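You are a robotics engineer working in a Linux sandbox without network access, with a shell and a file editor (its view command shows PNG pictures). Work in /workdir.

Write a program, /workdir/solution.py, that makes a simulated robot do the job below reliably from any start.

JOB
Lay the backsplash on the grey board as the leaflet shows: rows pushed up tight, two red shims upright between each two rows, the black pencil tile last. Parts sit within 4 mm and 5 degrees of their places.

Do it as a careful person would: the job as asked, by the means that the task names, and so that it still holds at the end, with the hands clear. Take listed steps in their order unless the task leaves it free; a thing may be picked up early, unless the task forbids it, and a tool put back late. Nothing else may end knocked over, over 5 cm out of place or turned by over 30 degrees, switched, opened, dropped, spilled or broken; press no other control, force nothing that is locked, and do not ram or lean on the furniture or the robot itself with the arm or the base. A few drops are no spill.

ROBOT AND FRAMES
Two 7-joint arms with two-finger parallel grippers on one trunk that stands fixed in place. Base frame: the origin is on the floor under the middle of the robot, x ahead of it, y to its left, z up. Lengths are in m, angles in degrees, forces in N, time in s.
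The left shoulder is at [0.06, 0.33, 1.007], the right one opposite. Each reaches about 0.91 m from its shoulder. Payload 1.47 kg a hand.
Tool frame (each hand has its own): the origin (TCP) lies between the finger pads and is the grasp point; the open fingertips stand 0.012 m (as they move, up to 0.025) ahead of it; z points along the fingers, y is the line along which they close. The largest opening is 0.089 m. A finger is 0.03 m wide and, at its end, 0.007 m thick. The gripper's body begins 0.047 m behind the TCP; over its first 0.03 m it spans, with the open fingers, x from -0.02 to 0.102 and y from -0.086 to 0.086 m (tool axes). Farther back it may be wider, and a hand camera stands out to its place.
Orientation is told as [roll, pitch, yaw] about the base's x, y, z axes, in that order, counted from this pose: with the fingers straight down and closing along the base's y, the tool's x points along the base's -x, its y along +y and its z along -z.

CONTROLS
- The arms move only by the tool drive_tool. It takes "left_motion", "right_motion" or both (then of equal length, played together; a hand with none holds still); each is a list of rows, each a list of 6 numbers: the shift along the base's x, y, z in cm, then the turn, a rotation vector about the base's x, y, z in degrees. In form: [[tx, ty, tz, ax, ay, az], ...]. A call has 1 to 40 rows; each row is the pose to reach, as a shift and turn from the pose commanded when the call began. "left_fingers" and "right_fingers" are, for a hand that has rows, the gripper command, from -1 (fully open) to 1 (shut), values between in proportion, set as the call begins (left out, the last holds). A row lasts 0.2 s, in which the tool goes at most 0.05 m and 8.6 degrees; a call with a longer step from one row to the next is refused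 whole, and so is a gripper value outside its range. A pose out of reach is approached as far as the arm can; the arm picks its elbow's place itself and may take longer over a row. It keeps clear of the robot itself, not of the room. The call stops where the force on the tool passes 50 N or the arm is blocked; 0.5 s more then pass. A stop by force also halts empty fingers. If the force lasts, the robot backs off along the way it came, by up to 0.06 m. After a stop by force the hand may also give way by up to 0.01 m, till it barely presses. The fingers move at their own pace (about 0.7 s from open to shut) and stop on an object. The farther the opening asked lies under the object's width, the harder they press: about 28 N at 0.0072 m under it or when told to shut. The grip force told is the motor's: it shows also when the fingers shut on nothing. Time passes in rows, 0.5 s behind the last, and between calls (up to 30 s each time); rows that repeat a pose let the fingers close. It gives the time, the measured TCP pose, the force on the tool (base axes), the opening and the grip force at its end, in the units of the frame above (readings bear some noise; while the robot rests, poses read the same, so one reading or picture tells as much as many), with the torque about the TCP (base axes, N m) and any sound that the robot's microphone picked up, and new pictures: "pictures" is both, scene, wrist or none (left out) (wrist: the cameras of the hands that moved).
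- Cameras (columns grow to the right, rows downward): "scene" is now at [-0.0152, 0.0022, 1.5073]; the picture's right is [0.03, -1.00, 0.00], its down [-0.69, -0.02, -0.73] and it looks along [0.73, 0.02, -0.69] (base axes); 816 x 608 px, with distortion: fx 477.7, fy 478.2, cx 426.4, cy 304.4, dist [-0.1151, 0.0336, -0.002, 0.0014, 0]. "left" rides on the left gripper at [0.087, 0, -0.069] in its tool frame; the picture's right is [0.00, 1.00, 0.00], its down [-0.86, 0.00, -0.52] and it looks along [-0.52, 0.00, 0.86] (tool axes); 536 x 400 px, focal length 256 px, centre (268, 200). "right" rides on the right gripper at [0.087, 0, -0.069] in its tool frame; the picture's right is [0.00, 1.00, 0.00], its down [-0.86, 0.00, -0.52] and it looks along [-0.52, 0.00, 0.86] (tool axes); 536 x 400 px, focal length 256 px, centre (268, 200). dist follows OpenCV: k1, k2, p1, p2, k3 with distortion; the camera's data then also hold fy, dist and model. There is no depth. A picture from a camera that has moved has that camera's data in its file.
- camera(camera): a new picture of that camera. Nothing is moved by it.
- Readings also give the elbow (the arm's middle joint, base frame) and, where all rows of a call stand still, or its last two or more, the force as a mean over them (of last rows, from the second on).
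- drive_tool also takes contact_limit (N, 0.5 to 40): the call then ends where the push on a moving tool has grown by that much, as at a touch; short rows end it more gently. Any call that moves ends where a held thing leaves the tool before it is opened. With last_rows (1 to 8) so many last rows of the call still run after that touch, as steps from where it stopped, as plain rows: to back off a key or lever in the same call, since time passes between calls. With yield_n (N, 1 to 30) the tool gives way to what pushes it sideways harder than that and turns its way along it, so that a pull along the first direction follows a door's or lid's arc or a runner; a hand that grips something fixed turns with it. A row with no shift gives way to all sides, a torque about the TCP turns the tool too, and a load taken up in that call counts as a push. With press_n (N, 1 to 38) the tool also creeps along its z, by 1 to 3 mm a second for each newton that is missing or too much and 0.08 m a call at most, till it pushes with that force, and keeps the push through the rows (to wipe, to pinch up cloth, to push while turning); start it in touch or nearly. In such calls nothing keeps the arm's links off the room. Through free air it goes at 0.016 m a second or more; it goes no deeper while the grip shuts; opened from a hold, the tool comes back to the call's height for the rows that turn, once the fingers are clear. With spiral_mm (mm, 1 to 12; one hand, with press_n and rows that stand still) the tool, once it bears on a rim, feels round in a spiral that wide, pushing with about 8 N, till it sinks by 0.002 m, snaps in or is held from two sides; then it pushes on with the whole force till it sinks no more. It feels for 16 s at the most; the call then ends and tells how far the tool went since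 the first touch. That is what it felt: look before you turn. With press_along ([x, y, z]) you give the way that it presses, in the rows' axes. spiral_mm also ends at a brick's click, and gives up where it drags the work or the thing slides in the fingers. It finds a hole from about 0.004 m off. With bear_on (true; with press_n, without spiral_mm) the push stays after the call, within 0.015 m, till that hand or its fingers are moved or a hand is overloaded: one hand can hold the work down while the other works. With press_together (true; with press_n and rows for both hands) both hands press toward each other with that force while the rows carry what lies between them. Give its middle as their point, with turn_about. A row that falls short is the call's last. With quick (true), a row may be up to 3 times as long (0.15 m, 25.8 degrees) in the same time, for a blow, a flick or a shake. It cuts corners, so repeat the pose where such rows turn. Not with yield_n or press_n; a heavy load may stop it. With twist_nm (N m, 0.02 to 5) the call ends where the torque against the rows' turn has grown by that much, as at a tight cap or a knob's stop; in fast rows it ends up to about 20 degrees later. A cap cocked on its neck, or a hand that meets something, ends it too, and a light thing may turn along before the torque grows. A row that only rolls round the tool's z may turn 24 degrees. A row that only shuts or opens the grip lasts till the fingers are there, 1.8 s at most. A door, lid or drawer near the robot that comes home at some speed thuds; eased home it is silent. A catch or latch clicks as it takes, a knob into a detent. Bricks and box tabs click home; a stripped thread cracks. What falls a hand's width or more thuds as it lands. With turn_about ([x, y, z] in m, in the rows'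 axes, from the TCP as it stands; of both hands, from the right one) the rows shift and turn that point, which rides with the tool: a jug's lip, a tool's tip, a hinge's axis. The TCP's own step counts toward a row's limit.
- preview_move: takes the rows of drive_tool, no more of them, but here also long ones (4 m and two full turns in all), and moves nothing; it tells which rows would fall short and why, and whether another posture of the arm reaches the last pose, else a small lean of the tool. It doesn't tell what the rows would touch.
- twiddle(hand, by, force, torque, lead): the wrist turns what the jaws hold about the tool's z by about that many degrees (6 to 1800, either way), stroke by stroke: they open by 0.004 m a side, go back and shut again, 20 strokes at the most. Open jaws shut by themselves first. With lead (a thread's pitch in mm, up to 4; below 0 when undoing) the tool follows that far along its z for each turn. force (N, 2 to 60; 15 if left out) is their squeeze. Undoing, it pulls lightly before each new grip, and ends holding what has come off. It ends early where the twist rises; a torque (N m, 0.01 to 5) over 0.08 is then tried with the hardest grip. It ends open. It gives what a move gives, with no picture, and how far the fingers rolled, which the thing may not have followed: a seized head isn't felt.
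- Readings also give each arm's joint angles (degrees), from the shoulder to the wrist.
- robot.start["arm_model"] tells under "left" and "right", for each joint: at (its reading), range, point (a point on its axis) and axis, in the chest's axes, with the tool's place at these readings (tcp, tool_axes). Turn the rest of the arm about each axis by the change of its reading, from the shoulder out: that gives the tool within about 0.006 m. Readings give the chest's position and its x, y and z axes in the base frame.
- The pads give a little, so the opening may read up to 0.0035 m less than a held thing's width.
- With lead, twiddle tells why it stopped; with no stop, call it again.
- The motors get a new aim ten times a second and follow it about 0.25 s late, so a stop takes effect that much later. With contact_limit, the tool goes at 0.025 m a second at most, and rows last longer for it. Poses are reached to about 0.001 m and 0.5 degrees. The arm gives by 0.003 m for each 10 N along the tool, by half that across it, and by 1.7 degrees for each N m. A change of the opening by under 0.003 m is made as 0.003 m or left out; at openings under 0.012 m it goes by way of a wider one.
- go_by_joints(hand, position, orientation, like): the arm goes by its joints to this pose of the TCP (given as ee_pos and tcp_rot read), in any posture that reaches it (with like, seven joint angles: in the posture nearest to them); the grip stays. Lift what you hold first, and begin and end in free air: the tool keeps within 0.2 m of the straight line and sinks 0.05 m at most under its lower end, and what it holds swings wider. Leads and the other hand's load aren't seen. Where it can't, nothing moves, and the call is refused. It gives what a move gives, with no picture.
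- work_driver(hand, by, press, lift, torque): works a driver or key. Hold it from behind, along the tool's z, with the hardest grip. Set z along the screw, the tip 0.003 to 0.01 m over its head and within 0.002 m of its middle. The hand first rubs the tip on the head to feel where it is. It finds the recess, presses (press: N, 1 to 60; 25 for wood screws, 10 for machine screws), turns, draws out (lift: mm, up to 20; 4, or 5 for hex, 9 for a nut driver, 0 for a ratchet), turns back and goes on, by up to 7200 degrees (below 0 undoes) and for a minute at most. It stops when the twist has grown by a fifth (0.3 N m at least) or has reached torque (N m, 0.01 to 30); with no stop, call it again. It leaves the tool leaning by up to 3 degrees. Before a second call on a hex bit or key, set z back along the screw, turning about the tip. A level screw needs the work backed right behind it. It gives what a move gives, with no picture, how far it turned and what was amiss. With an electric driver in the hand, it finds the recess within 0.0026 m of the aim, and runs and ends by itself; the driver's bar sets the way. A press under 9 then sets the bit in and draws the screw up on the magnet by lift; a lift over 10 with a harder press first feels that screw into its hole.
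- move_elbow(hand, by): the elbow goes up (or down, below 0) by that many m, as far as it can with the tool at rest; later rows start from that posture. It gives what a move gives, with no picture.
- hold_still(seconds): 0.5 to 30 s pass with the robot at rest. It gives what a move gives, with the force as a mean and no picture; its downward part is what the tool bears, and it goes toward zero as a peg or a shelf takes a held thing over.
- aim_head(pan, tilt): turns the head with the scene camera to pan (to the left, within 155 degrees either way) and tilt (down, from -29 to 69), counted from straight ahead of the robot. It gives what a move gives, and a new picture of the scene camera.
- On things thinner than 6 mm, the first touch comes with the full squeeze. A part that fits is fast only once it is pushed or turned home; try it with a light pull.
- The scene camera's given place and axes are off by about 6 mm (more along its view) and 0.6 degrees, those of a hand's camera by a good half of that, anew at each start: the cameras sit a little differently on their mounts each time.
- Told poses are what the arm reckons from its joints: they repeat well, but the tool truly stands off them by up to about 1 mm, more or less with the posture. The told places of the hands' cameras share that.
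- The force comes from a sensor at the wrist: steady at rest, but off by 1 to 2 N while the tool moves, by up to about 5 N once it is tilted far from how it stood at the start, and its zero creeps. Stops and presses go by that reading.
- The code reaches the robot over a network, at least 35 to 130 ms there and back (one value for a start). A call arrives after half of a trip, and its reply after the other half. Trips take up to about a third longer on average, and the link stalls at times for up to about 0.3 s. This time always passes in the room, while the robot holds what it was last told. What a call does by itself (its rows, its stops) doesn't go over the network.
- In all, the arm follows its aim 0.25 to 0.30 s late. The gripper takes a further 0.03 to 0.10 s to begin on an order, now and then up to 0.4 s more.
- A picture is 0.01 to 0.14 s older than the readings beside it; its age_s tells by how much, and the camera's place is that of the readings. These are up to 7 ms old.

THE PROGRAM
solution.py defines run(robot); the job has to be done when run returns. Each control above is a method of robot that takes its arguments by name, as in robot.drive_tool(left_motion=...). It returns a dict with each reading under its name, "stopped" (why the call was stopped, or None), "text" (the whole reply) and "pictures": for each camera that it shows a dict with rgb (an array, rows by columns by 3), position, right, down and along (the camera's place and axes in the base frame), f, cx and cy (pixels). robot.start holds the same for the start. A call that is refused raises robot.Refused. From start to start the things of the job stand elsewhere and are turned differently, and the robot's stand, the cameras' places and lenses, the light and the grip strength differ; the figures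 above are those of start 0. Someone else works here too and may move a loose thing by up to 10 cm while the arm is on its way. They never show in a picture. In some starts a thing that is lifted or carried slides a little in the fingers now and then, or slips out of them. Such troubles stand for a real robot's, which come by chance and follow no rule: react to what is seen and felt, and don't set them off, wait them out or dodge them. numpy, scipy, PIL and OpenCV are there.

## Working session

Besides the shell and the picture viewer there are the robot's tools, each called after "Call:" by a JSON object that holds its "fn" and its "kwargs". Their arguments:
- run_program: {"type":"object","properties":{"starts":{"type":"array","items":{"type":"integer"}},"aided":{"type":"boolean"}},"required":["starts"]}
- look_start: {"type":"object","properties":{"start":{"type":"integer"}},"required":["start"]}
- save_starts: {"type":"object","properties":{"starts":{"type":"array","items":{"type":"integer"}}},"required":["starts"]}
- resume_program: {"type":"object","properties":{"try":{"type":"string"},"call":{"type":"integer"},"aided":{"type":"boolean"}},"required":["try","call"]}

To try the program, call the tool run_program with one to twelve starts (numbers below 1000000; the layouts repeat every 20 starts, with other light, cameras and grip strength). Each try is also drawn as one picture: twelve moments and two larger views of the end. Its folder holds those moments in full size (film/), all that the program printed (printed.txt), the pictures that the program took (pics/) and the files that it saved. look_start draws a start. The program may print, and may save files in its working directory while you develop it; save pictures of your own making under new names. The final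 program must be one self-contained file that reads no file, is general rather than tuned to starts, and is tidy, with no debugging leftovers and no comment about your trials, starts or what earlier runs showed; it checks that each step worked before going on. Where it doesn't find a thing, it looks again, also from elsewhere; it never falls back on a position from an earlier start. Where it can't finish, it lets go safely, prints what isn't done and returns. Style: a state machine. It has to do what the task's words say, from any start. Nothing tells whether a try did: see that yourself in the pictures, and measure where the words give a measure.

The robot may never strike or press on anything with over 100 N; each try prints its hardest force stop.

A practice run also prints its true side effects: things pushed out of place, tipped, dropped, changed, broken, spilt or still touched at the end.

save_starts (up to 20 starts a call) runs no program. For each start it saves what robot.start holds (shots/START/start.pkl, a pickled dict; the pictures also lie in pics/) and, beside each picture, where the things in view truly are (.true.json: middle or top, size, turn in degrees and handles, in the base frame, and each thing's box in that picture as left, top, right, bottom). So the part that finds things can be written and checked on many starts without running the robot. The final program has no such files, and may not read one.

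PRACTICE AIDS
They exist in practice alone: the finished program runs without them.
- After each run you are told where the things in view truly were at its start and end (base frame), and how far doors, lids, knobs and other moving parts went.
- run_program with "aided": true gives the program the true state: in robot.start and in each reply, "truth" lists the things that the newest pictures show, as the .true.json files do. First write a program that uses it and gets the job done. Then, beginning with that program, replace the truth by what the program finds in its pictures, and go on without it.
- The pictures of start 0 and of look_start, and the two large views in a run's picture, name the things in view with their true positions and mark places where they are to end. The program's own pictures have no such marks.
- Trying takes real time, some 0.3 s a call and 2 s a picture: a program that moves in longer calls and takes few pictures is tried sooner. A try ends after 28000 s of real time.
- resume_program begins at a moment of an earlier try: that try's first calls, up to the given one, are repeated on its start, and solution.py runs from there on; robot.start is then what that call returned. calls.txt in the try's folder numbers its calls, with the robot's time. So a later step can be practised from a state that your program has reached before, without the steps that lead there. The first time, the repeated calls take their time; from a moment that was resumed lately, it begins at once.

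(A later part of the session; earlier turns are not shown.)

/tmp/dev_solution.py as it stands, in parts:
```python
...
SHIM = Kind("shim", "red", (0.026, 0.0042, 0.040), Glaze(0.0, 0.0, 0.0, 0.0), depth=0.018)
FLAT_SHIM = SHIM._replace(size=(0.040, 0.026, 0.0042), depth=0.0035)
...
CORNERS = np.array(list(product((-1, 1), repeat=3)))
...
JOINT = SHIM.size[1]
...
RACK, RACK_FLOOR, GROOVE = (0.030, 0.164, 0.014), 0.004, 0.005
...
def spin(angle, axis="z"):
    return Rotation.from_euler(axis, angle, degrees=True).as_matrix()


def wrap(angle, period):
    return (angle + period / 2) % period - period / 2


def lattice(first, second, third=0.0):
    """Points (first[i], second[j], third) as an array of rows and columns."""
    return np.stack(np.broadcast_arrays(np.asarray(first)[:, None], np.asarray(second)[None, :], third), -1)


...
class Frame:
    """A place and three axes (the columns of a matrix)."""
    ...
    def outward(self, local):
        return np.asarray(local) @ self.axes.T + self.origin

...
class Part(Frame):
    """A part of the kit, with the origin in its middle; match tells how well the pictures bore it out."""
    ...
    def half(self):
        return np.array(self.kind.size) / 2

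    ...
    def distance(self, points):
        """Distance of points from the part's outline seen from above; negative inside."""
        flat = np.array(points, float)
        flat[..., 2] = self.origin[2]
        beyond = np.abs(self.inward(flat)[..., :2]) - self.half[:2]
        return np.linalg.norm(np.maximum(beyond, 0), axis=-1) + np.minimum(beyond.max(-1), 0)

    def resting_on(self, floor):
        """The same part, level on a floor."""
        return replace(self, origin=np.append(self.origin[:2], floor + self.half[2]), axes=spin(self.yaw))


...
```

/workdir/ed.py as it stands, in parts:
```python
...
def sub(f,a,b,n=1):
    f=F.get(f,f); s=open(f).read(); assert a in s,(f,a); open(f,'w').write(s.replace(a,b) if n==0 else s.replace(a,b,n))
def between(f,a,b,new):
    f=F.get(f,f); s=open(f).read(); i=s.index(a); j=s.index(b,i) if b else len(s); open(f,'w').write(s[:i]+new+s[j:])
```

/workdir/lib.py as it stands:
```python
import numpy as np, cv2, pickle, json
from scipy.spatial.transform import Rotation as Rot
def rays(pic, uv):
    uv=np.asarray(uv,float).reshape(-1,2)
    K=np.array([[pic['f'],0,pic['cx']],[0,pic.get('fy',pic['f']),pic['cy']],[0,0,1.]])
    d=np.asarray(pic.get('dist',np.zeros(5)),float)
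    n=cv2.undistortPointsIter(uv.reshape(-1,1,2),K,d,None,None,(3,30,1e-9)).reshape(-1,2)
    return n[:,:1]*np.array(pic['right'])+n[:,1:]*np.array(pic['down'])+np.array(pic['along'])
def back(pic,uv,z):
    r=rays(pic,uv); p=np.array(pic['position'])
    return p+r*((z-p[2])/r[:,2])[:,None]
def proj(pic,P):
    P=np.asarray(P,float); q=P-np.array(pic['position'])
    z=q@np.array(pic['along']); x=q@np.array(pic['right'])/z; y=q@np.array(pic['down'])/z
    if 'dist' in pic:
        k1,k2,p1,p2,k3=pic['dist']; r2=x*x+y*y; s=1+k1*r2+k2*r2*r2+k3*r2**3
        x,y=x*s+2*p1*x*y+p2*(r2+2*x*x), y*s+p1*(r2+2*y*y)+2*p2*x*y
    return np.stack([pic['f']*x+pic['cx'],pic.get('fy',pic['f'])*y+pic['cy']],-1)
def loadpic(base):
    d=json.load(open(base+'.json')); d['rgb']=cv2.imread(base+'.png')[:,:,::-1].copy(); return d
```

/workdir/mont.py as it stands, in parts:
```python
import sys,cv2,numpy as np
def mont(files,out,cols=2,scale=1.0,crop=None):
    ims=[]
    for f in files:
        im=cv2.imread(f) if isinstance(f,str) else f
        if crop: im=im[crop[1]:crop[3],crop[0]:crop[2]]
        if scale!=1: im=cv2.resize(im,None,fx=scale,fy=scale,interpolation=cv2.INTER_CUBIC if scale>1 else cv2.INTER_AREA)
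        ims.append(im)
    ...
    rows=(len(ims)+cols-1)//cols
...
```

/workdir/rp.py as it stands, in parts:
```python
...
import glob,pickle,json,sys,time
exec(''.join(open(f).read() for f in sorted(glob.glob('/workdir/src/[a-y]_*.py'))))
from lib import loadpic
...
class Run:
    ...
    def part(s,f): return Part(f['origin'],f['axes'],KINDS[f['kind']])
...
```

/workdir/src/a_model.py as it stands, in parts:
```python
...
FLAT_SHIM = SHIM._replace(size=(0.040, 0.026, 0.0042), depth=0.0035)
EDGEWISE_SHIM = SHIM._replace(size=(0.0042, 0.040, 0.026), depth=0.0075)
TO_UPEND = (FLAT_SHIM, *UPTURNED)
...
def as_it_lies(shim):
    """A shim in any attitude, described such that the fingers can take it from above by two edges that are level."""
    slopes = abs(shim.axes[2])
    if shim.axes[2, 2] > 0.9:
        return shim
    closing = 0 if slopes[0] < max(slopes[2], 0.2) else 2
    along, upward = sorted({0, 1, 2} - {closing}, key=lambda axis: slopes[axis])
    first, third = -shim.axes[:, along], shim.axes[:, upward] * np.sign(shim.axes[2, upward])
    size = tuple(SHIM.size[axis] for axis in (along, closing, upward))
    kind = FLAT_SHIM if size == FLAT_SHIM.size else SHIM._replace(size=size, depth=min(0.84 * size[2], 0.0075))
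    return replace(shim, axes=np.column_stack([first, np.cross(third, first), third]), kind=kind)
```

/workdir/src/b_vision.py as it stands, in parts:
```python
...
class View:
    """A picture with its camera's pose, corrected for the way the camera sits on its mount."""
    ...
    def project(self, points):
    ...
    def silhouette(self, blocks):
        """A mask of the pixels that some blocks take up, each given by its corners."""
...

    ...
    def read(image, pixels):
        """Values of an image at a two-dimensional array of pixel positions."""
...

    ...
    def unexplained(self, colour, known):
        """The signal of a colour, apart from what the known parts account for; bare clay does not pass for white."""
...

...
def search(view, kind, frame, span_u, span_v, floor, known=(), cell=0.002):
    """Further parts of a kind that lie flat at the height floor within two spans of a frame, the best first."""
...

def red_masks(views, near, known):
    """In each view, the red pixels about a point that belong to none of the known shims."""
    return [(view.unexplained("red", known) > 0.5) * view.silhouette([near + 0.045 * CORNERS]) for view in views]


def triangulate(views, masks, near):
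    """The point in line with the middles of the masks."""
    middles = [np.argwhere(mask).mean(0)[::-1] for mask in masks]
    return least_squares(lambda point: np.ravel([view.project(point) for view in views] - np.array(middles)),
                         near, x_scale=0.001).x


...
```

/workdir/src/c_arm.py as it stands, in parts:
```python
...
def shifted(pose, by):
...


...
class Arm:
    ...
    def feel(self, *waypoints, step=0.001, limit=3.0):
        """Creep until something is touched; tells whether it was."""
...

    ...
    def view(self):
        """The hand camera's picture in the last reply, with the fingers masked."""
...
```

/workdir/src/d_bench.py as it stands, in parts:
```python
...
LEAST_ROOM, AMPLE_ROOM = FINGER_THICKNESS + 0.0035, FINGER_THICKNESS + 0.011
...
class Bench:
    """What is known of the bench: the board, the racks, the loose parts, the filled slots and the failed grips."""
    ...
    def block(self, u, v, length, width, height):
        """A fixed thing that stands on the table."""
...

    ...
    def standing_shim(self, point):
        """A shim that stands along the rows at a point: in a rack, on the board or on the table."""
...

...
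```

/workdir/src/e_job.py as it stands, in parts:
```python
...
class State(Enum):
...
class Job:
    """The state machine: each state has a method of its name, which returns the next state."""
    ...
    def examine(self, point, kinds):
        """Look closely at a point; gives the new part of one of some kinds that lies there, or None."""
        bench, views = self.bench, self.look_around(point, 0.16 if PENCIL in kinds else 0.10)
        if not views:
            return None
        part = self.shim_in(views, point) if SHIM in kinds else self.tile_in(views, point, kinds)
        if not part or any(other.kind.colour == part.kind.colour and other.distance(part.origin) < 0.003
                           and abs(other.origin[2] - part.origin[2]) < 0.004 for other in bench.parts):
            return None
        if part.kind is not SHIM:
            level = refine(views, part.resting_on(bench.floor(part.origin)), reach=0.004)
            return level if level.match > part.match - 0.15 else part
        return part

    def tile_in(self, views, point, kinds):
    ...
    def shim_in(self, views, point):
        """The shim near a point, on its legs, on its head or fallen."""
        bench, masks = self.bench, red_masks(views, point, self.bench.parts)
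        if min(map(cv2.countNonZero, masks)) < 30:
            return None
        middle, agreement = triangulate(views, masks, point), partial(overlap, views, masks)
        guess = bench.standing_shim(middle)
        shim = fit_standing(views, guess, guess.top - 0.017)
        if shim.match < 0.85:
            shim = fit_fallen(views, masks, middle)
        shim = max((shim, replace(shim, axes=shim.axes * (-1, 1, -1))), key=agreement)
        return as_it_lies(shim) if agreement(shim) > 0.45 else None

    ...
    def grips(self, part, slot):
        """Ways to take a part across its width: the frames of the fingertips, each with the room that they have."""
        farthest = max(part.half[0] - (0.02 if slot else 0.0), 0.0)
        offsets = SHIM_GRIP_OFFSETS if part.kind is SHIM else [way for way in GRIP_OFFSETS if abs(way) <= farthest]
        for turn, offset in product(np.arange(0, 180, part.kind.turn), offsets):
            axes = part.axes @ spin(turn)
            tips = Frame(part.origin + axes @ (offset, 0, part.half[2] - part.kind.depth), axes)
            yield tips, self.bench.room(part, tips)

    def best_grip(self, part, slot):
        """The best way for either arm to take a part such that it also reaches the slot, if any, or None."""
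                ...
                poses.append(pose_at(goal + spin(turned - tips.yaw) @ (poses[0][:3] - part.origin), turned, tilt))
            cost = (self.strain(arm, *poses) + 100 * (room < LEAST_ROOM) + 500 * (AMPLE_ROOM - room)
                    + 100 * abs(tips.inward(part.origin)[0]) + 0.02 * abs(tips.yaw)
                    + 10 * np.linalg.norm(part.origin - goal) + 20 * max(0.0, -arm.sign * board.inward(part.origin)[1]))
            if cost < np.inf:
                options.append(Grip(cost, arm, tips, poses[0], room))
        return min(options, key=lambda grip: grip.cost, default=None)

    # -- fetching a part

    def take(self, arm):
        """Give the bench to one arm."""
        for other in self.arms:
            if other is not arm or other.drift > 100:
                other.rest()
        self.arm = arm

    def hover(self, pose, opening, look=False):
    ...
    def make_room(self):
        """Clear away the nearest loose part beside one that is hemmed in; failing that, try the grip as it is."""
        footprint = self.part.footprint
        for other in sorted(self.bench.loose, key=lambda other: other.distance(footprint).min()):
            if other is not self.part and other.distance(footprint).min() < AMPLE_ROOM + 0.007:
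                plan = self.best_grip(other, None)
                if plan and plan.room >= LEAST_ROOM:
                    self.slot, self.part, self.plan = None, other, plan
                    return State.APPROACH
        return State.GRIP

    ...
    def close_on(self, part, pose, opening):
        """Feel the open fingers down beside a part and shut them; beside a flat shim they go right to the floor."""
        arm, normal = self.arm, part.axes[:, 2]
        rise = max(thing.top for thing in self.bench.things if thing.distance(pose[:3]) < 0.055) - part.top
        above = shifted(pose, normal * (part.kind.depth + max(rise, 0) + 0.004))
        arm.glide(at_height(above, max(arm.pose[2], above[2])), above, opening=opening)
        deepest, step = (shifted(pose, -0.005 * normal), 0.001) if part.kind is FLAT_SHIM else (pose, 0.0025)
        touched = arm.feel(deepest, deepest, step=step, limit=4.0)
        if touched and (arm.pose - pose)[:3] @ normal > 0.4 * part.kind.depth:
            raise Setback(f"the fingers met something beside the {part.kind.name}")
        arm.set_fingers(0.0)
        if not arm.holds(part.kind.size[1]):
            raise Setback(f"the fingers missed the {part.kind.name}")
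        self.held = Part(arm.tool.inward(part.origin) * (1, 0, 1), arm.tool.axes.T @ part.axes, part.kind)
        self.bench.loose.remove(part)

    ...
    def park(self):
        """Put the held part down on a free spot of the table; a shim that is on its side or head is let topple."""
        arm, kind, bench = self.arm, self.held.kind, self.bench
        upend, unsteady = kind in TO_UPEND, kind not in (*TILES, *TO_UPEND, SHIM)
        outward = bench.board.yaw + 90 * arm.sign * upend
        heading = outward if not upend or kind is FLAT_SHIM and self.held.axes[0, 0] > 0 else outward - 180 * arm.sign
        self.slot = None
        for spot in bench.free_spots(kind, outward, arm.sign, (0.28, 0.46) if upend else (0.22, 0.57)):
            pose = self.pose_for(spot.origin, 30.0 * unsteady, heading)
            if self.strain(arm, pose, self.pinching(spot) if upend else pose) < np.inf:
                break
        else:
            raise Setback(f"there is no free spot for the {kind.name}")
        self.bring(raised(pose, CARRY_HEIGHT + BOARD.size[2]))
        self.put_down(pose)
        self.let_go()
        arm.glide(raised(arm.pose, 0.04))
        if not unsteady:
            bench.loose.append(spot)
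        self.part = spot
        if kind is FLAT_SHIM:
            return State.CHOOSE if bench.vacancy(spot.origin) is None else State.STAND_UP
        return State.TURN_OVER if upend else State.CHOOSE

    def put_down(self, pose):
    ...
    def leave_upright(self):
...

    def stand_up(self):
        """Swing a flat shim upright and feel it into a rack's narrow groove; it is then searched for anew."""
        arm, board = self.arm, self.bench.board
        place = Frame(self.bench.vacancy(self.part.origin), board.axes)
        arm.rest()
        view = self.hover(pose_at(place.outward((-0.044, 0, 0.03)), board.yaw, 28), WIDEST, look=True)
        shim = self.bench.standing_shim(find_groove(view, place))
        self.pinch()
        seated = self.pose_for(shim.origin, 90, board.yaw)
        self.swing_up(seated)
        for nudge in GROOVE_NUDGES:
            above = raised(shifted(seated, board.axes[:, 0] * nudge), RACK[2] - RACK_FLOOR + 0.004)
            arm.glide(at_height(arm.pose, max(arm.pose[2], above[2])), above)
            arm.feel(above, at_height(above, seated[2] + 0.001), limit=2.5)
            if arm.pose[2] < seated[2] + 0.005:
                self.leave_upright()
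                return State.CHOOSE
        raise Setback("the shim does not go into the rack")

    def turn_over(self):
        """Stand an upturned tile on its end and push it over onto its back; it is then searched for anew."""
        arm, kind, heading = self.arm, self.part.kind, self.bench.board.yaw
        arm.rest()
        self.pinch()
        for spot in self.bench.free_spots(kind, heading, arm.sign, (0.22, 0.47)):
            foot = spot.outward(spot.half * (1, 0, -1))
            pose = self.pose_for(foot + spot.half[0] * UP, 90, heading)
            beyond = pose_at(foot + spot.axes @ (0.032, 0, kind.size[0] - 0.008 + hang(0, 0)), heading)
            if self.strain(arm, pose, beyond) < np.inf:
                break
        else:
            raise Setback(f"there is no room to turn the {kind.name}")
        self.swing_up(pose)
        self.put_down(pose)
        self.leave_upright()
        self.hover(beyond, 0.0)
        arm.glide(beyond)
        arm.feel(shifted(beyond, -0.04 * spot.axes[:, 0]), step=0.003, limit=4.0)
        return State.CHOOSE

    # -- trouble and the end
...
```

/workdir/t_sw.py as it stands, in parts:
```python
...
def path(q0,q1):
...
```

View /workdir/v/a.png

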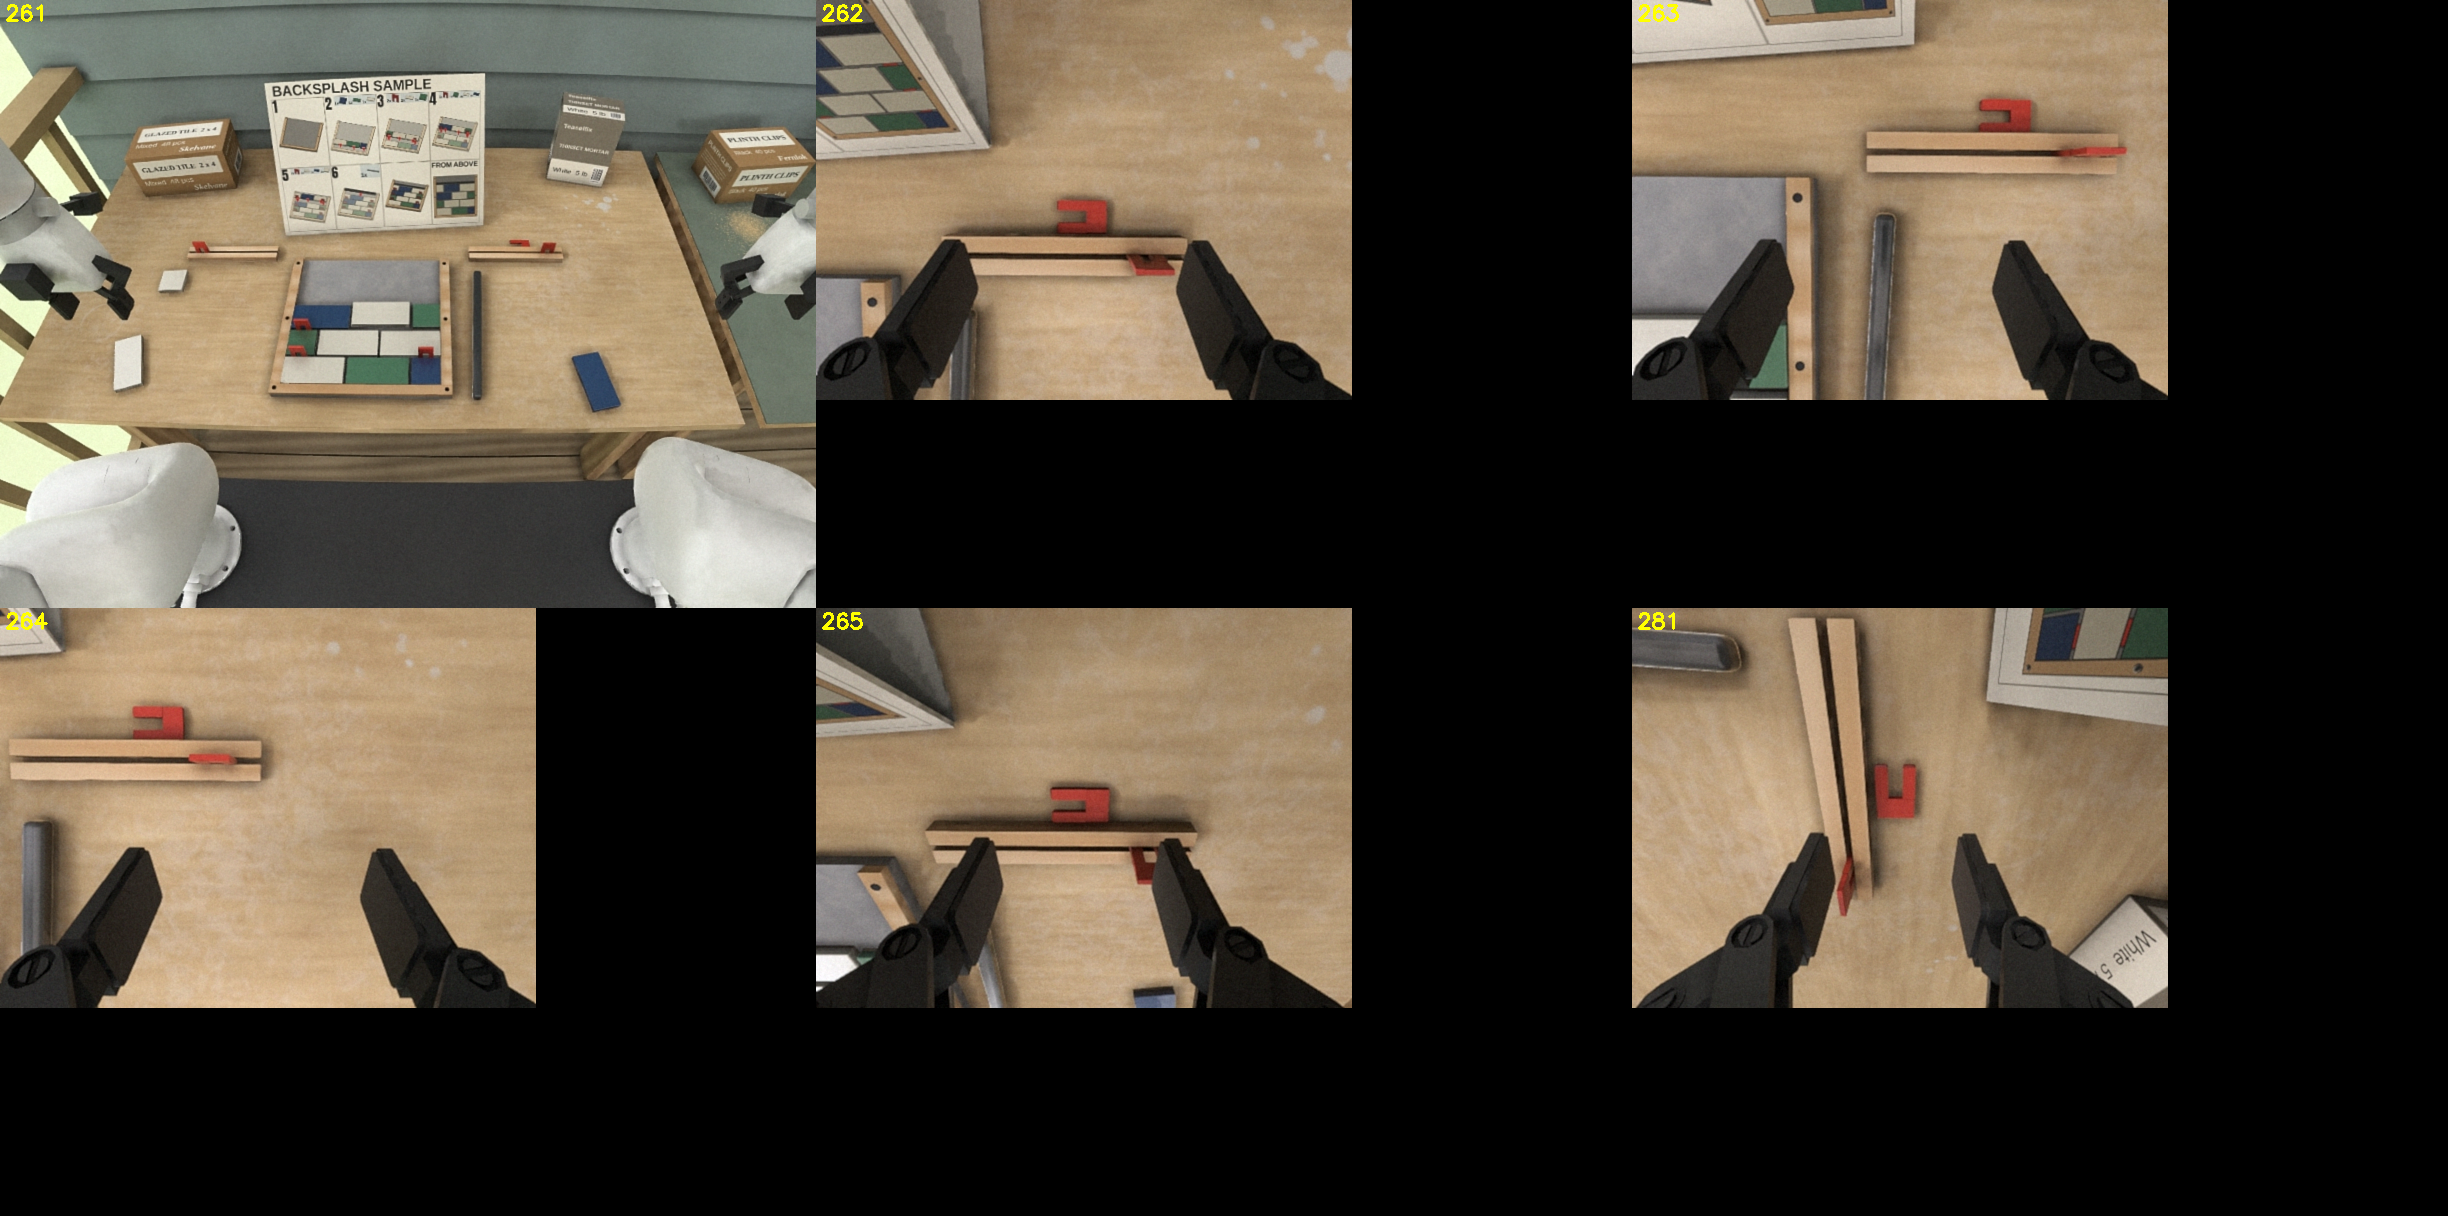

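```bash
cd /workdir && cat ed.py && cp -r src old/src_037 && cat > e38.py <<'EOF'
from ed import *
sub('A','''EDGEWISE_SHIM = SHIM''','''CROSSWISE_SHIM = FLAT_SHIM._replace(size=(0.026, 0.040, 0.0042))
EDGEWISE_SHIM = SHIM''')
sub('A','''    kind = FLAT_SHIM if size == FLAT_SHIM.size else SHIM._replace(size=size, depth=min(0.84 * size[2], 0.0075))
''','''    kind = next((kind for kind in (FLAT_SHIM, CROSSWISE_SHIM) if kind.size == size),
                SHIM._replace(size=size, depth=0.0075))
''')
between('B','def red_masks(','def triangulate(','''def red_mask(view, near, known):
    """The pixels of the red patch nearest to a point, apart from those of the known shims."""
    red = (view.unexplained("red", known) > 0.5) * view.silhouette([near + 0.045 * CORNERS])
    pixels = np.argwhere(cv2.morphologyEx(red, cv2.MORPH_OPEN, np.ones((3, 3))))
    if not len(pixels):
        return red
    _, labels = cv2.connectedComponents(cv2.dilate(red, np.ones((7, 7))))
    nearest = pixels[np.linalg.norm(pixels - view.project(near)[::-1], axis=1).argmin()]
    return red * (labels == labels[tuple(nearest)])


''')
sub('J','''        bench, masks = self.bench, red_masks(views, point, self.bench.parts)
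''','''        bench, masks = self.bench, [red_mask(view, point, self.bench.parts) for view in views]
''')
sub('J','''            return level if level.match > part.match - 0.15 else part
        return part
''','''            part = level if level.match > part.match - 0.15 else part
        if part.kind is FLAT_SHIM and abs(part.axes[2, 0]) < 0.2 and not self.roomy_grip(part):
            crosswise = replace(part, axes=part.axes @ spin(90), kind=CROSSWISE_SHIM)
            return crosswise if self.roomy_grip(crosswise) else part
        return part
''')
sub('J','''        farthest = max(part.half[0] - (0.02 if slot else 0.0), 0.0)
''','''        farthest = max(part.half[0] + (-0.02 if slot else 0.008), 0.0)
''')
sub('J','''    # -- fetching a part
''','''    def roomy_grip(self, part):
        """The best way to take a part that is to be parked, or None if the fingers have no room beside it."""
        plan = self.best_grip(part, None)
        return plan if plan and plan.room >= LEAST_ROOM else None

    # -- fetching a part
''')
sub('J','''                plan = self.best_grip(other, None)
                if plan and plan.room >= LEAST_ROOM:
''','''                plan = self.roomy_grip(other)
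                if plan:
''')
sub('J','''(shifted(pose, -0.005 * normal), 0.001) if part.kind is FLAT_SHIM else (pose, 0.0025)''','''(shifted(pose, -0.005 * normal), 0.001) if part.kind.size[2] == JOINT else (pose, 0.0025)''')
sub('J','''        if not unsteady:
            bench.loose.append(spot)
        self.part = spot
''','''        self.part = spot
        if unsteady:
            return State.SEEK
        bench.loose.append(spot)
''')
sub('J','''                self.leave_upright()
                return State.CHOOSE
''','''                self.leave_upright()
                return State.SEEK
''')
sub('J','''        arm.feel(shifted(beyond, -0.04 * spot.axes[:, 0]), step=0.003, limit=4.0)
        return State.CHOOSE
''','''        arm.feel(shifted(beyond, -0.04 * spot.axes[:, 0]), step=0.003, limit=4.0)
        return State.SEEK
''')
EOF
PYTHONPATH=. python3 e38.py && cat > t_mc.py <<'EOF'
import glob,pickle,sys
exec(''.join(open(f).read() for f in sorted(glob.glob('/workdir/src/[a-y]_*.py'))))
class R:
    start={f'{s}_{k}':v for s in('left','right') for k,v in (('ee_pos',[0.3,0,1]),('tcp_rot',[0,0,0]))}
rng=np.random.default_rng(0); res=Counter(); pts=[]
for n in range(500):
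    j=Job(R); x0=rng.choice([.32,.37,.42,.47]); yc=rng.uniform(-.09,.11)
    b=j.bench=Bench(Frame(np.array([x0,yc,.751]),np.eye(3)))
    for s in(-1,1): b.racks[s]=b.block(.295,.29*s,*RACK)
    s=rng.choice([-1,1]); 
    for v in (.228,.29,.352):
        if rng.random()<.4: b.loose.append(b.standing_shim(b.board.outward((.295,s*v,0))))
    while True:
        u,v=rng.normal(.295,.035),s*rng.uniform(.19,.39); yaw=rng.choice([rng.uniform(-180,180),rng.normal(0,15),rng.normal(90,8)])
        p=Part(b.board.outward((u,v,0)),spin(yaw),FLAT_SHIM).resting_on(b.table)
        if b.racks[s].distance(p.footprint).min()>0: break
    c=replace(p,axes=p.axes@spin(90),kind=CROSSWISE_SHIM)
    if j.roomy_grip(p): r='flat'
    elif j.roomy_grip(c): r='cross'
    elif j.best_grip(p,None): r='tight'
    else: r='none'
    res[r]+=1
    if r in('tight','none'): pts.append((r,x0,round(yc,2),round(u*1000),round(v*1000),round(wrap(yaw,180))))
print(res)
for p in sorted(pts): print(p)
EOF
python3 t_mc.py
```

```text
F={'A':'src/a_model.py','B':'src/b_vision.py','C':'src/c_arm.py','D':'src/d_bench.py','J':'src/e_job.py','Z':'src/z_dev.py'}
def sub(f,a,b,n=1):
    f=F.get(f,f); s=open(f).read(); assert a in s,(f,a); open(f,'w').write(s.replace(a,b) if n==0 else s.replace(a,b,n))
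def between(f,a,b,new):
    f=F.get(f,f); s=open(f).read(); i=s.index(a); j=s.index(b,i) if b else len(s); open(f,'w').write(s[:i]+new+s[j:])
Counter({'flat': 303, 'cross': 83, 'tight': 62, 'none': 52})
('none', np.float64(0.32), -0.06, 333, -206, 81)
('none', np.float64(0.32), -0.05, 335, 206, 65)
('none', np.float64(0.32), -0.05, 340, 209, 70)
('none', np.float64(0.32), -0.04, 335, -221, -84)
('none', np.float64(0.32), -0.04, 363, 221, -61)
('none', np.float64(0.32), -0.04, 383, -272, 84)
('none', np.float64(0.32), -0.02, 333, 200, 82)
('none', np.float64(0.32), 0.01, 331, 191, -86)
('none', np.float64(0.32), 0.01, 352, -247, -15)
('none', np.float64(0.32), 0.02, 324, 222, -87)
('none', np.float64(0.32), 0.02, 355, -234, 22)
('none', np.float64(0.32), 0.03, 343, 209, 81)
('none', np.float64(0.32), 0.04, 365, 227, 90)
('none', np.float64(0.32), 0.05, 394, 198, -12)
('none', np.float64(0.32), 0.08, 409, 268, -6)
('none', np.float64(0.32), 0.11, 338, -246, -50)
('none', np.float64(0.37), -0.07, 354, 230, 72)
('none', np.float64(0.37), -0.06, 338, 210, 87)
('none', np.float64(0.37), -0.02, 362, 244, -15)
('none', np.float64(0.37), 0.0, 351, 207, 62)
('none', np.float64(0.37), 0.0, 352, 270, -48)
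('none', np.float64(0.37), 0.01, 376, 276, -88)
('none', np.float64(0.37), 0.04, 332, 194, -87)
('none', np.float64(0.37), 0.04, 379, -239, 89)
('none', np.float64(0.37), 0.06, 348, -276, -57)
('none', np.float64(0.37), 0.1, 356, -243, -61)
('none', np.float64(0.37), 0.1, 363, -239, -20)
('none', np.float64(0.37), 0.1, 391, -193, -12)
('none', np.float64(0.37), 0.11, 337, 195, -88)
('none', np.float64(0.42), -0.09, 329, -231, -74)
('none', np.float64(0.42), -0.07, 348, -230, -33)
('none', np.float64(0.42), -0.07, 377, 198, 19)
('none', np.float64(0.42), -0.04, 346, -223, 80)
('none', np.float64(0.42), -0.03, 394, -256, 89)
('none', np.float64(0.42), -0.02, 368, -194, -12)
('none', np.float64(0.42), -0.02, 378, 193, -81)
('none', np.float64(0.42), 0.02, 327, -198, 87)
('none', np.float64(0.42), 0.02, 375, 220, -21)
('none', np.float64(0.42), 0.1, 323, -235, 89)
('none', np.float64(0.47), -0.06, 329, -196, 89)
('none', np.float64(0.47), -0.05, 332, -212, -73)
('none', np.float64(0.47), -0.03, 373, -253, 86)
('none', np.float64(0.47), 0.0, 338, 251, 85)
('none', np.float64(0.47), 0.01, 340, -272, -88)
('none', np.float64(0.47), 0.03, 357, 266, -63)
('none', np.float64(0.47), 0.04, 335, 233, 85)
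('none', np.float64(0.47), 0.04, 362, 287, 6)
('none', np.float64(0.47), 0.05, 327, 206, -84)
('none', np.float64(0.47), 0.05, 346, 200, 81)
('none', np.float64(0.47), 0.05, 364, 275, 4)
('none', np.float64(0.47), 0.08, 355, -191, -25)
('none', np.float64(0.47), 0.09, 324, -245, -89)
('tight', np.float64(0.32), -0.09, 336, -271, -16)
('tight', np.float64(0.32), -0.05, 333, 248, 10)
('tight', np.float64(0.32), -0.05, 340, 271, -82)
('tight', np.float64(0.32), -0.05, 343, -227, 81)
('tight', np.float64(0.32), -0.05, 348, -222, 14)
('tight', np.float64(0.32), -0.04, 338, 219, 6)
('tight', np.float64(0.32), -0.01, 327, -198, 51)
('tight', np.float64(0.32), -0.0, 331, -206, 2)
('tight', np.float64(0.32), -0.0, 340, 273, -65)
('tight', np.float64(0.32), 0.01, 347, 194, -30)
('tight', np.float64(0.32), 0.02, 353, 277, 29)
('tight', np.float64(0.32), 0.04, 332, -213, -7)
('tight', np.float64(0.32), 0.05, 343, -240, 22)
('tight', np.float64(0.32), 0.06, 346, 196, -20)
('tight', np.float64(0.32), 0.07, 329, -305, -84)
('tight', np.float64(0.32), 0.08, 339, -241, 71)
('tight', np.float64(0.32), 0.08, 343, 282, -5)
('tight', np.float64(0.37), -0.07, 346, -307, 6)
('tight', np.float64(0.37), -0.01, 339, -227, 16)
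('tight', np.float64(0.37), -0.0, 326, 298, 83)
('tight', np.float64(0.37), -0.0, 338, 265, -20)
('tight', np.float64(0.37), -0.0, 341, 295, -16)
('tight', np.float64(0.37), 0.01, 336, 194, -8)
('tight', np.float64(0.37), 0.02, 333, 244, 88)
('tight', np.float64(0.37), 0.02, 333, 307, -5)
('tight', np.float64(0.37), 0.05, 335, -203, 8)
('tight', np.float64(0.37), 0.05, 339, 195, 40)
('tight', np.float64(0.37), 0.06, 331, 291, -88)
('tight', np.float64(0.37), 0.06, 347, -196, 2)
('tight', np.float64(0.37), 0.07, 334, -279, -8)
('tight', np.float64(0.37), 0.08, 337, -212, -9)
('tight', np.float64(0.37), 0.1, 339, -319, 18)
('tight', np.float64(0.42), -0.08, 334, 261, 81)
('tight', np.float64(0.42), -0.06, 327, -269, 85)
('tight', np.float64(0.42), -0.04, 326, -293, -89)
('tight', np.float64(0.42), -0.03, 325, -302, -84)
('tight', np.float64(0.42), -0.03, 333, -248, -6)
('tight', np.float64(0.42), -0.03, 339, 225, -32)
('tight', np.float64(0.42), -0.03, 347, 222, 14)
('tight', np.float64(0.42), -0.02, 340, 215, -21)
('tight', np.float64(0.42), 0.01, 345, -261, 31)
('tight', np.float64(0.42), 0.02, 338, 196, -8)
('tight', np.float64(0.42), 0.03, 334, 294, -3)
('tight', np.float64(0.42), 0.03, 347, -197, -1)
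('tight', np.float64(0.42), 0.04, 326, 249, 89)
('tight', np.float64(0.42), 0.05, 315, -194, -8)
('tight', np.float64(0.42), 0.05, 355, -271, 12)
('tight', np.float64(0.42), 0.08, 337, -298, -90)
('tight', np.float64(0.42), 0.1, 313, 195, 5)
('tight', np.float64(0.47), -0.08, 268, 191, -84)
('tight', np.float64(0.47), -0.07, 353, -212, 7)
('tight', np.float64(0.47), -0.01, 333, 198, 21)
('tight', np.float64(0.47), -0.01, 344, -295, 8)
('tight', np.float64(0.47), 0.04, 340, 199, -13)
('tight', np.float64(0.47), 0.05, 340, 235, -58)
('tight', np.float64(0.47), 0.06, 358, 287, -9)
('tight', np.float64(0.47), 0.07, 331, -239, 82)
('tight', np.float64(0.47), 0.08, 338, 299, -55)
('tight', np.float64(0.47), 0.09, 329, -201, 25)
('tight', np.float64(0.47), 0.09, 331, -208, 23)
('tight', np.float64(0.47), 0.09, 334, 253, 8)
('tight', np.float64(0.47), 0.11, 329, -266, 84)
```

```bash
cd /workdir && cat > t_leaf.py <<'EOF'
exec(open('/workdir/rp.py').read().split("if __name__")[0])
ims=[]
for run,starts in ((35,range(120,130)),(36,range(130,140))):
    for s in starts:
        d=glob.glob(f'runs/{run:03d}_start{s}')[0]
        fs=sorted(glob.glob(d+'/pics/*scene.png'),key=lambda f:int(f.split('/')[-1].split('_')[0]))
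        print(s,len(fs),[f.split('/')[-1] for f in fs][:3], os.path.exists(d+'/rec.pkl') if (os:=__import__('os')) else 0)
EOF
python3 t_leaf.py | head -5; ls runs | tail -80 | tr '\n' ' '; ls shots | head -30 | tr '\n' ' '; for r in runs/0{1,2,3}*; do [ -f $r/rec.pkl ] && echo -n "${r#runs/} "; done
```

```text
120 4 ['000_scene.png', '004_scene.png', '030_scene.png'] False
121 3 ['000_scene.png', '004_scene.png', '028_scene.png'] False
122 4 ['000_scene.png', '004_scene.png', '027_scene.png'] False
123 3 ['000_scene.png', '004_scene.png', '029_scene.png'] False
124 3 ['000_scene.png', '004_scene.png', '030_scene.png'] False
024_start22 025_start30 025_start31 025_start32 025_start33 025_start34 025_start35 025_start36 025_start37 025_start38 025_start39 026_start31 026_start34 026_start45 027_start34 027_start40 027_start43 027_start45 028_start100 028_start101 028_start102 028_start103 028_start104 028_start105 028_start106 028_start107 028_start108 028_start109 029_start110 029_start111 029_start112 029_start113 029_start114 029_start115 029_start116 029_start117 029_start118 029_start119 030_start110 030_start113 031_start2 032_start46 032_start47 032_start48 032_start49 032_start50 032_start51 032_start52 032_start53 033_start113 034_start54 034_start55 034_start56 034_start57 034_start58 034_start59 035_start120 035_start121 035_start122 035_start123 035_start124 035_start125 035_start126 035_start127 035_start128 035_start129 036_start130 036_start131 036_start132 036_start133 036_start134 036_start135 036_start136 036_start137 036_start138 036_start139 037_start60 037_start61 037_start62 037_start73 0 1 10 11 12 13 14 15 16 17 18 19 2 3 4 5 6 7 8 9 011_start0 011_start19 011_start7 012_start21 012_start23 012_start24 012_start25 012_start26 012_start27 012_start28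 012_start29 014_start7 015_start10 015_start11 015_start12 015_start13 015_start14 015_start7 016_start13 016_start14 016_start15 016_start16 016_start17 016_start7 017_start1 017_start3 017_start4 017_start5 020_start1 020_start3 020_start4 020_start5 021_start1 021_start4 021_start5 021_start6 022_start1 022_start18 022_start22 022_start8 025_start30 025_start31 025_start32 025_start33 025_start34 025_start35 025_start36 025_start37 025_start38 025_start39 026_start31 026_start34 026_start45 027_start34 027_start40 027_start43 027_start45 030_start110 030_start113 032_start46 032_start47 032_start48 032_start49 032_start50 032_start51 032_start52 032_start53 034_start54 034_start55 034_start56 034_start57 034_start58 034_start59 037_start60 037_start61 037_start62 037_start73 
```

```bash
cd /workdir && cat > t_leaf.py <<'EOF'
exec(open('/workdir/rp.py').read().split("if __name__")[0])
import os
best={}
for d in sorted(glob.glob('runs/0*_start*')):
    if os.path.exists(d+'/rec.pkl') and int(d[5:8])>=12: best[int(d.split('start')[1])%20]=d
ims=[]
for k in sorted(best):
    R=Run(best[k]); ns=[n for n,f in R.file.items() if 'scene' in f and np.any(R.rec['views'][n]['mount'])]
    v=R.view(ns[0]); us=np.arange(0.55,0.27,-0.002); vs=np.arange(0.6,-0.6,-0.002)
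    px=v.project(R.board.outward(lattice(us,vs,-0.011))); im=View.read(v.picture['rgb'],px)[...,::-1].copy()
    for u in (0.35,0.40,0.45): cv2.line(im,(0,int((0.55-u)/0.002)),(600,int((0.55-u)/0.002)),(0,255,255),1)
    for vv in (-.27,-.22,.22,.27): cv2.line(im,(int((0.6-vv)/0.002),0),(int((0.6-vv)/0.002),140),(255,0,255),1)
    cv2.putText(im,str(k),(5,130),0,0.6,(0,0,255),2); ims.append(im)
mont(ims,'/workdir/v/a.png',3)
EOF
python3 t_leaf.py
```

```text
(no output)
```

View /workdir/v/a.png

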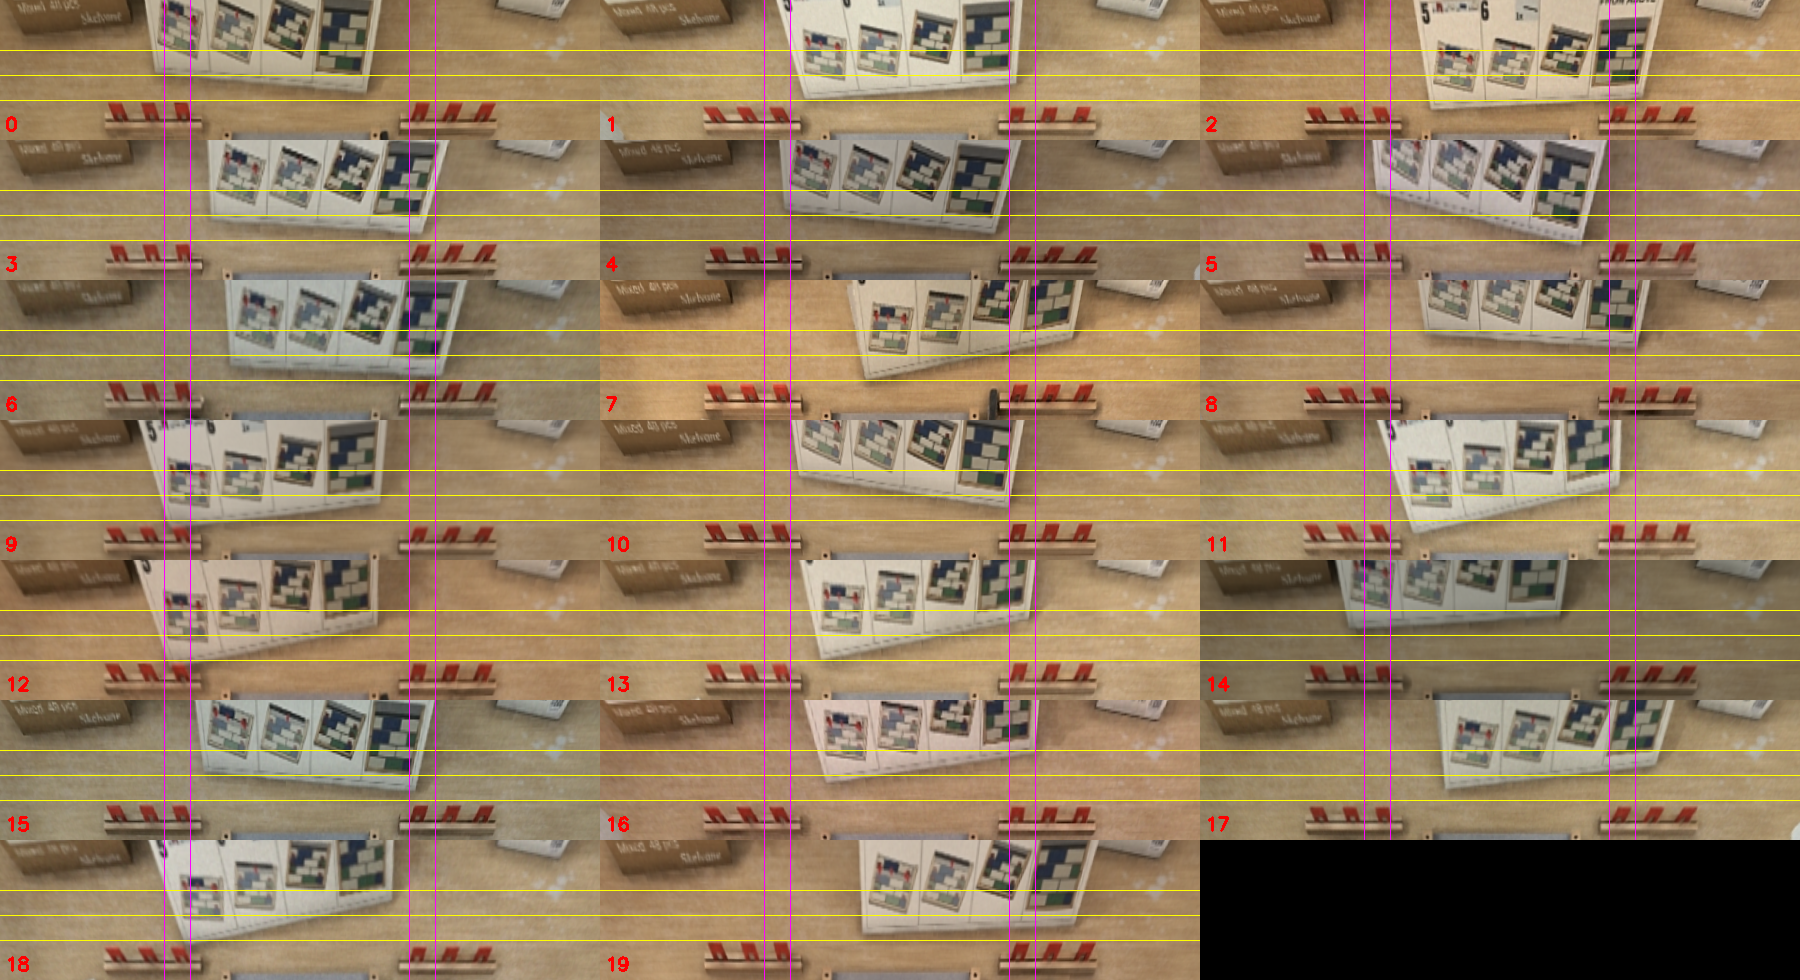

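```bash
cd /workdir && python3 - <<'EOF'
import glob,re
n=0;runs=0
for f in sorted(glob.glob('runs/0*_start*/log.txt')):
    L=open(f).read().split('\n'); state=''; runs+=1
    for i,l in enumerate(L):
        if re.match(r'^[A-Z_]+ \[',l): state=l
        if 'SETBACK' in l and ('slipped' in l or 'left the fingers' in l) and 'shim' in state:
            prev=[x for x in L[max(0,i-3):i] if '#' in x][-1]
            ex=[x for x in L[i:i+60] if 'examined' in x or 'RACK ' in x and 'READ' not in x][:2]
            print(f[5:16],state[:12],re.search(r'uvh\[.*?\]',prev).group(0),'=>',' || '.join(re.sub(r'\s+',' ',e.split('->')[-1].split('| TRUE')[0])[:95] for e in ex)); n+=1
print(n,runs)
EOF
```

```text
015_start11 CARRY [shim  uvh[291.  344.7 101.3] =>  ('shim uvh [ 294.3 -289.4 10.1] rpy [ 4.7 -0.1 90.3] m0.94', (0.026, 0.0044, 0.04))  ||  ('shim uvh [293.7 362.1 13. ] rpy [-4.5 0. 90.1] m0.98', (0.026, 0.0044, 0.04)) 
016_start13 CARRY [shim  uvh[ 145.3 -156.    99.4] =>  ('shim uvh [ 211.6 -203.5 -8.8] rpy [ 0. 0. -15.5] m0.91', (0.04, 0.026, 0.0044)) 
021_start1/ CARRY [shim  uvh[280.6 217.1  98.9] =>  ('shim uvh [295.5 162.4 9. ] rpy [ 0. -0.4 -1.8] m0.85', (0.0044, 0.026, 0.04))  ||  ('shim uvh [157.5 218. -8.8] rpy [ 0. 0. -177.2] m0.93', (0.04, 0.026, 0.0044)) 
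021_start1/ CARRY [shim  uvh[247.6 265.7  99.5] =>  ('shim uvh [258.9 339.1 -8.8] rpy [ 0. 0. -6.] m0.94', (0.04, 0.026, 0.0044))  ||  ('shim uvh [292.9 229.6 13. ] rpy [-2.7 0. 90.4] m0.97', (0.026, 0.0044, 0.04)) 
021_start1/ CARRY [shim  uvh[ 294.9 -350.2   99.5] =>  ('shim uvh [ 236.7 -348.9 -8.8] rpy [ 0. 0. -174.2] m0.92', (0.04, 0.026, 0.0044))  ||  ('shim uvh [ 296.8 -228.7 13. ] rpy [ 1.3 -0. 90. ] m0.94', (0.026, 0.0044, 0.04)) 
021_start5/ CARRY [shim  uvh[189.7 210.  100.3] =>  ('shim uvh [231.3 258.3 -8.8] rpy [0. 0. 2.8] m0.91', (0.04, 0.026, 0.0044))  ||  ('shim uvh [296. 289.3 13. ] rpy [ 1.4 0. 89.7] m0.95', (0.026, 0.0044, 0.04)) 
022_start22 CARRY [shim  uvh[ 237.9 -246.3   99.2] =>  ('shim uvh [ 256.4 -337.3 -8.8] rpy [ 0. 0. -3.8] m0.92', (0.04, 0.026, 0.0044))  ||  ('shim uvh [ 39.2 -300. -8.8] rpy [ 0. 0. -83.7] m0.91', (0.04, 0.026, 0.0044)) 
022_start8/ CARRY [shim  uvh[ 284.8 -281.4   99.1] =>  ('shim uvh [ 330.7 -292.2 -8.8] rpy [ 0. 0. -178.1] m0.94', (0.04, 0.026, 0.0044)) 
032_start51 CARRY [shim  uvh[160.3 161.1  99.1] =>  ('shim uvh [171. 234. -8.9] rpy [ 0. 0. -18.2] m0.92', (0.04, 0.026, 0.0042))  ||  ('shim uvh [137.7 281.1 -8.9] rpy [ 0. 0. 90.3] m0.92', (0.04, 0.026, 0.0042)) 
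032_start51 CARRY [shim  uvh[222.5 220.9  98.8] =>  ('shim uvh [248.9 310.5 -8.9] rpy [0. 0. 0.4] m0.92', (0.04, 0.026, 0.0042))  ||  ('shim uvh [176. 348.6 -8.9] rpy [ 0. 0. 86.4] m0.92', (0.04, 0.026, 0.0042)) 
034_start59 CARRY [shim  uvh[ 282.3 -220.6  100.4] =>  ('shim uvh [ 295. -230.8 13. ] rpy [-0.5 0. 90.1] m0.93', (0.026, 0.0042, 0.04))  ||  ('shim uvh [ 115.2 -141.7 27.8] rpy [ -0.2 -0.6 -89.6] m0.93', (0.026, 0.0042, 0.04)) 
037_start62 CARRY [shim  uvh[282.7 341.7  98.2] =>  RACK 290 m0.96 ; edge 254 m0.82  ||  ('shim uvh [333. 358.6 -8.9] rpy [ 0. 0. 174.5] m0.93', (0.04, 0.026, 0.0042)) 
037_start62 CARRY [shim  uvh[ 289.3 -342.6   99.7] =>  RACK edge -368 m1.00  ||  RACK edge -367 m1.00 
13 87
```

```bash
cd /workdir && cat > t_leaf2.py <<'EOF'
exec(open('/workdir/rp.py').read().split("if __name__")[0])
import os
# lean of the leaflet from its four corners in the head picture of run 37, start 61
R=Run('37.61'); v=R.view(261); im=v.picture['rgb'][...,::-1]
cv2.imwrite('v/a.png',cv2.resize(im[50:260,240:510],None,fx=5,fy=5,interpolation=cv2.INTER_CUBIC))
EOF
python3 t_leaf2.py
```

```text
(no output)
```

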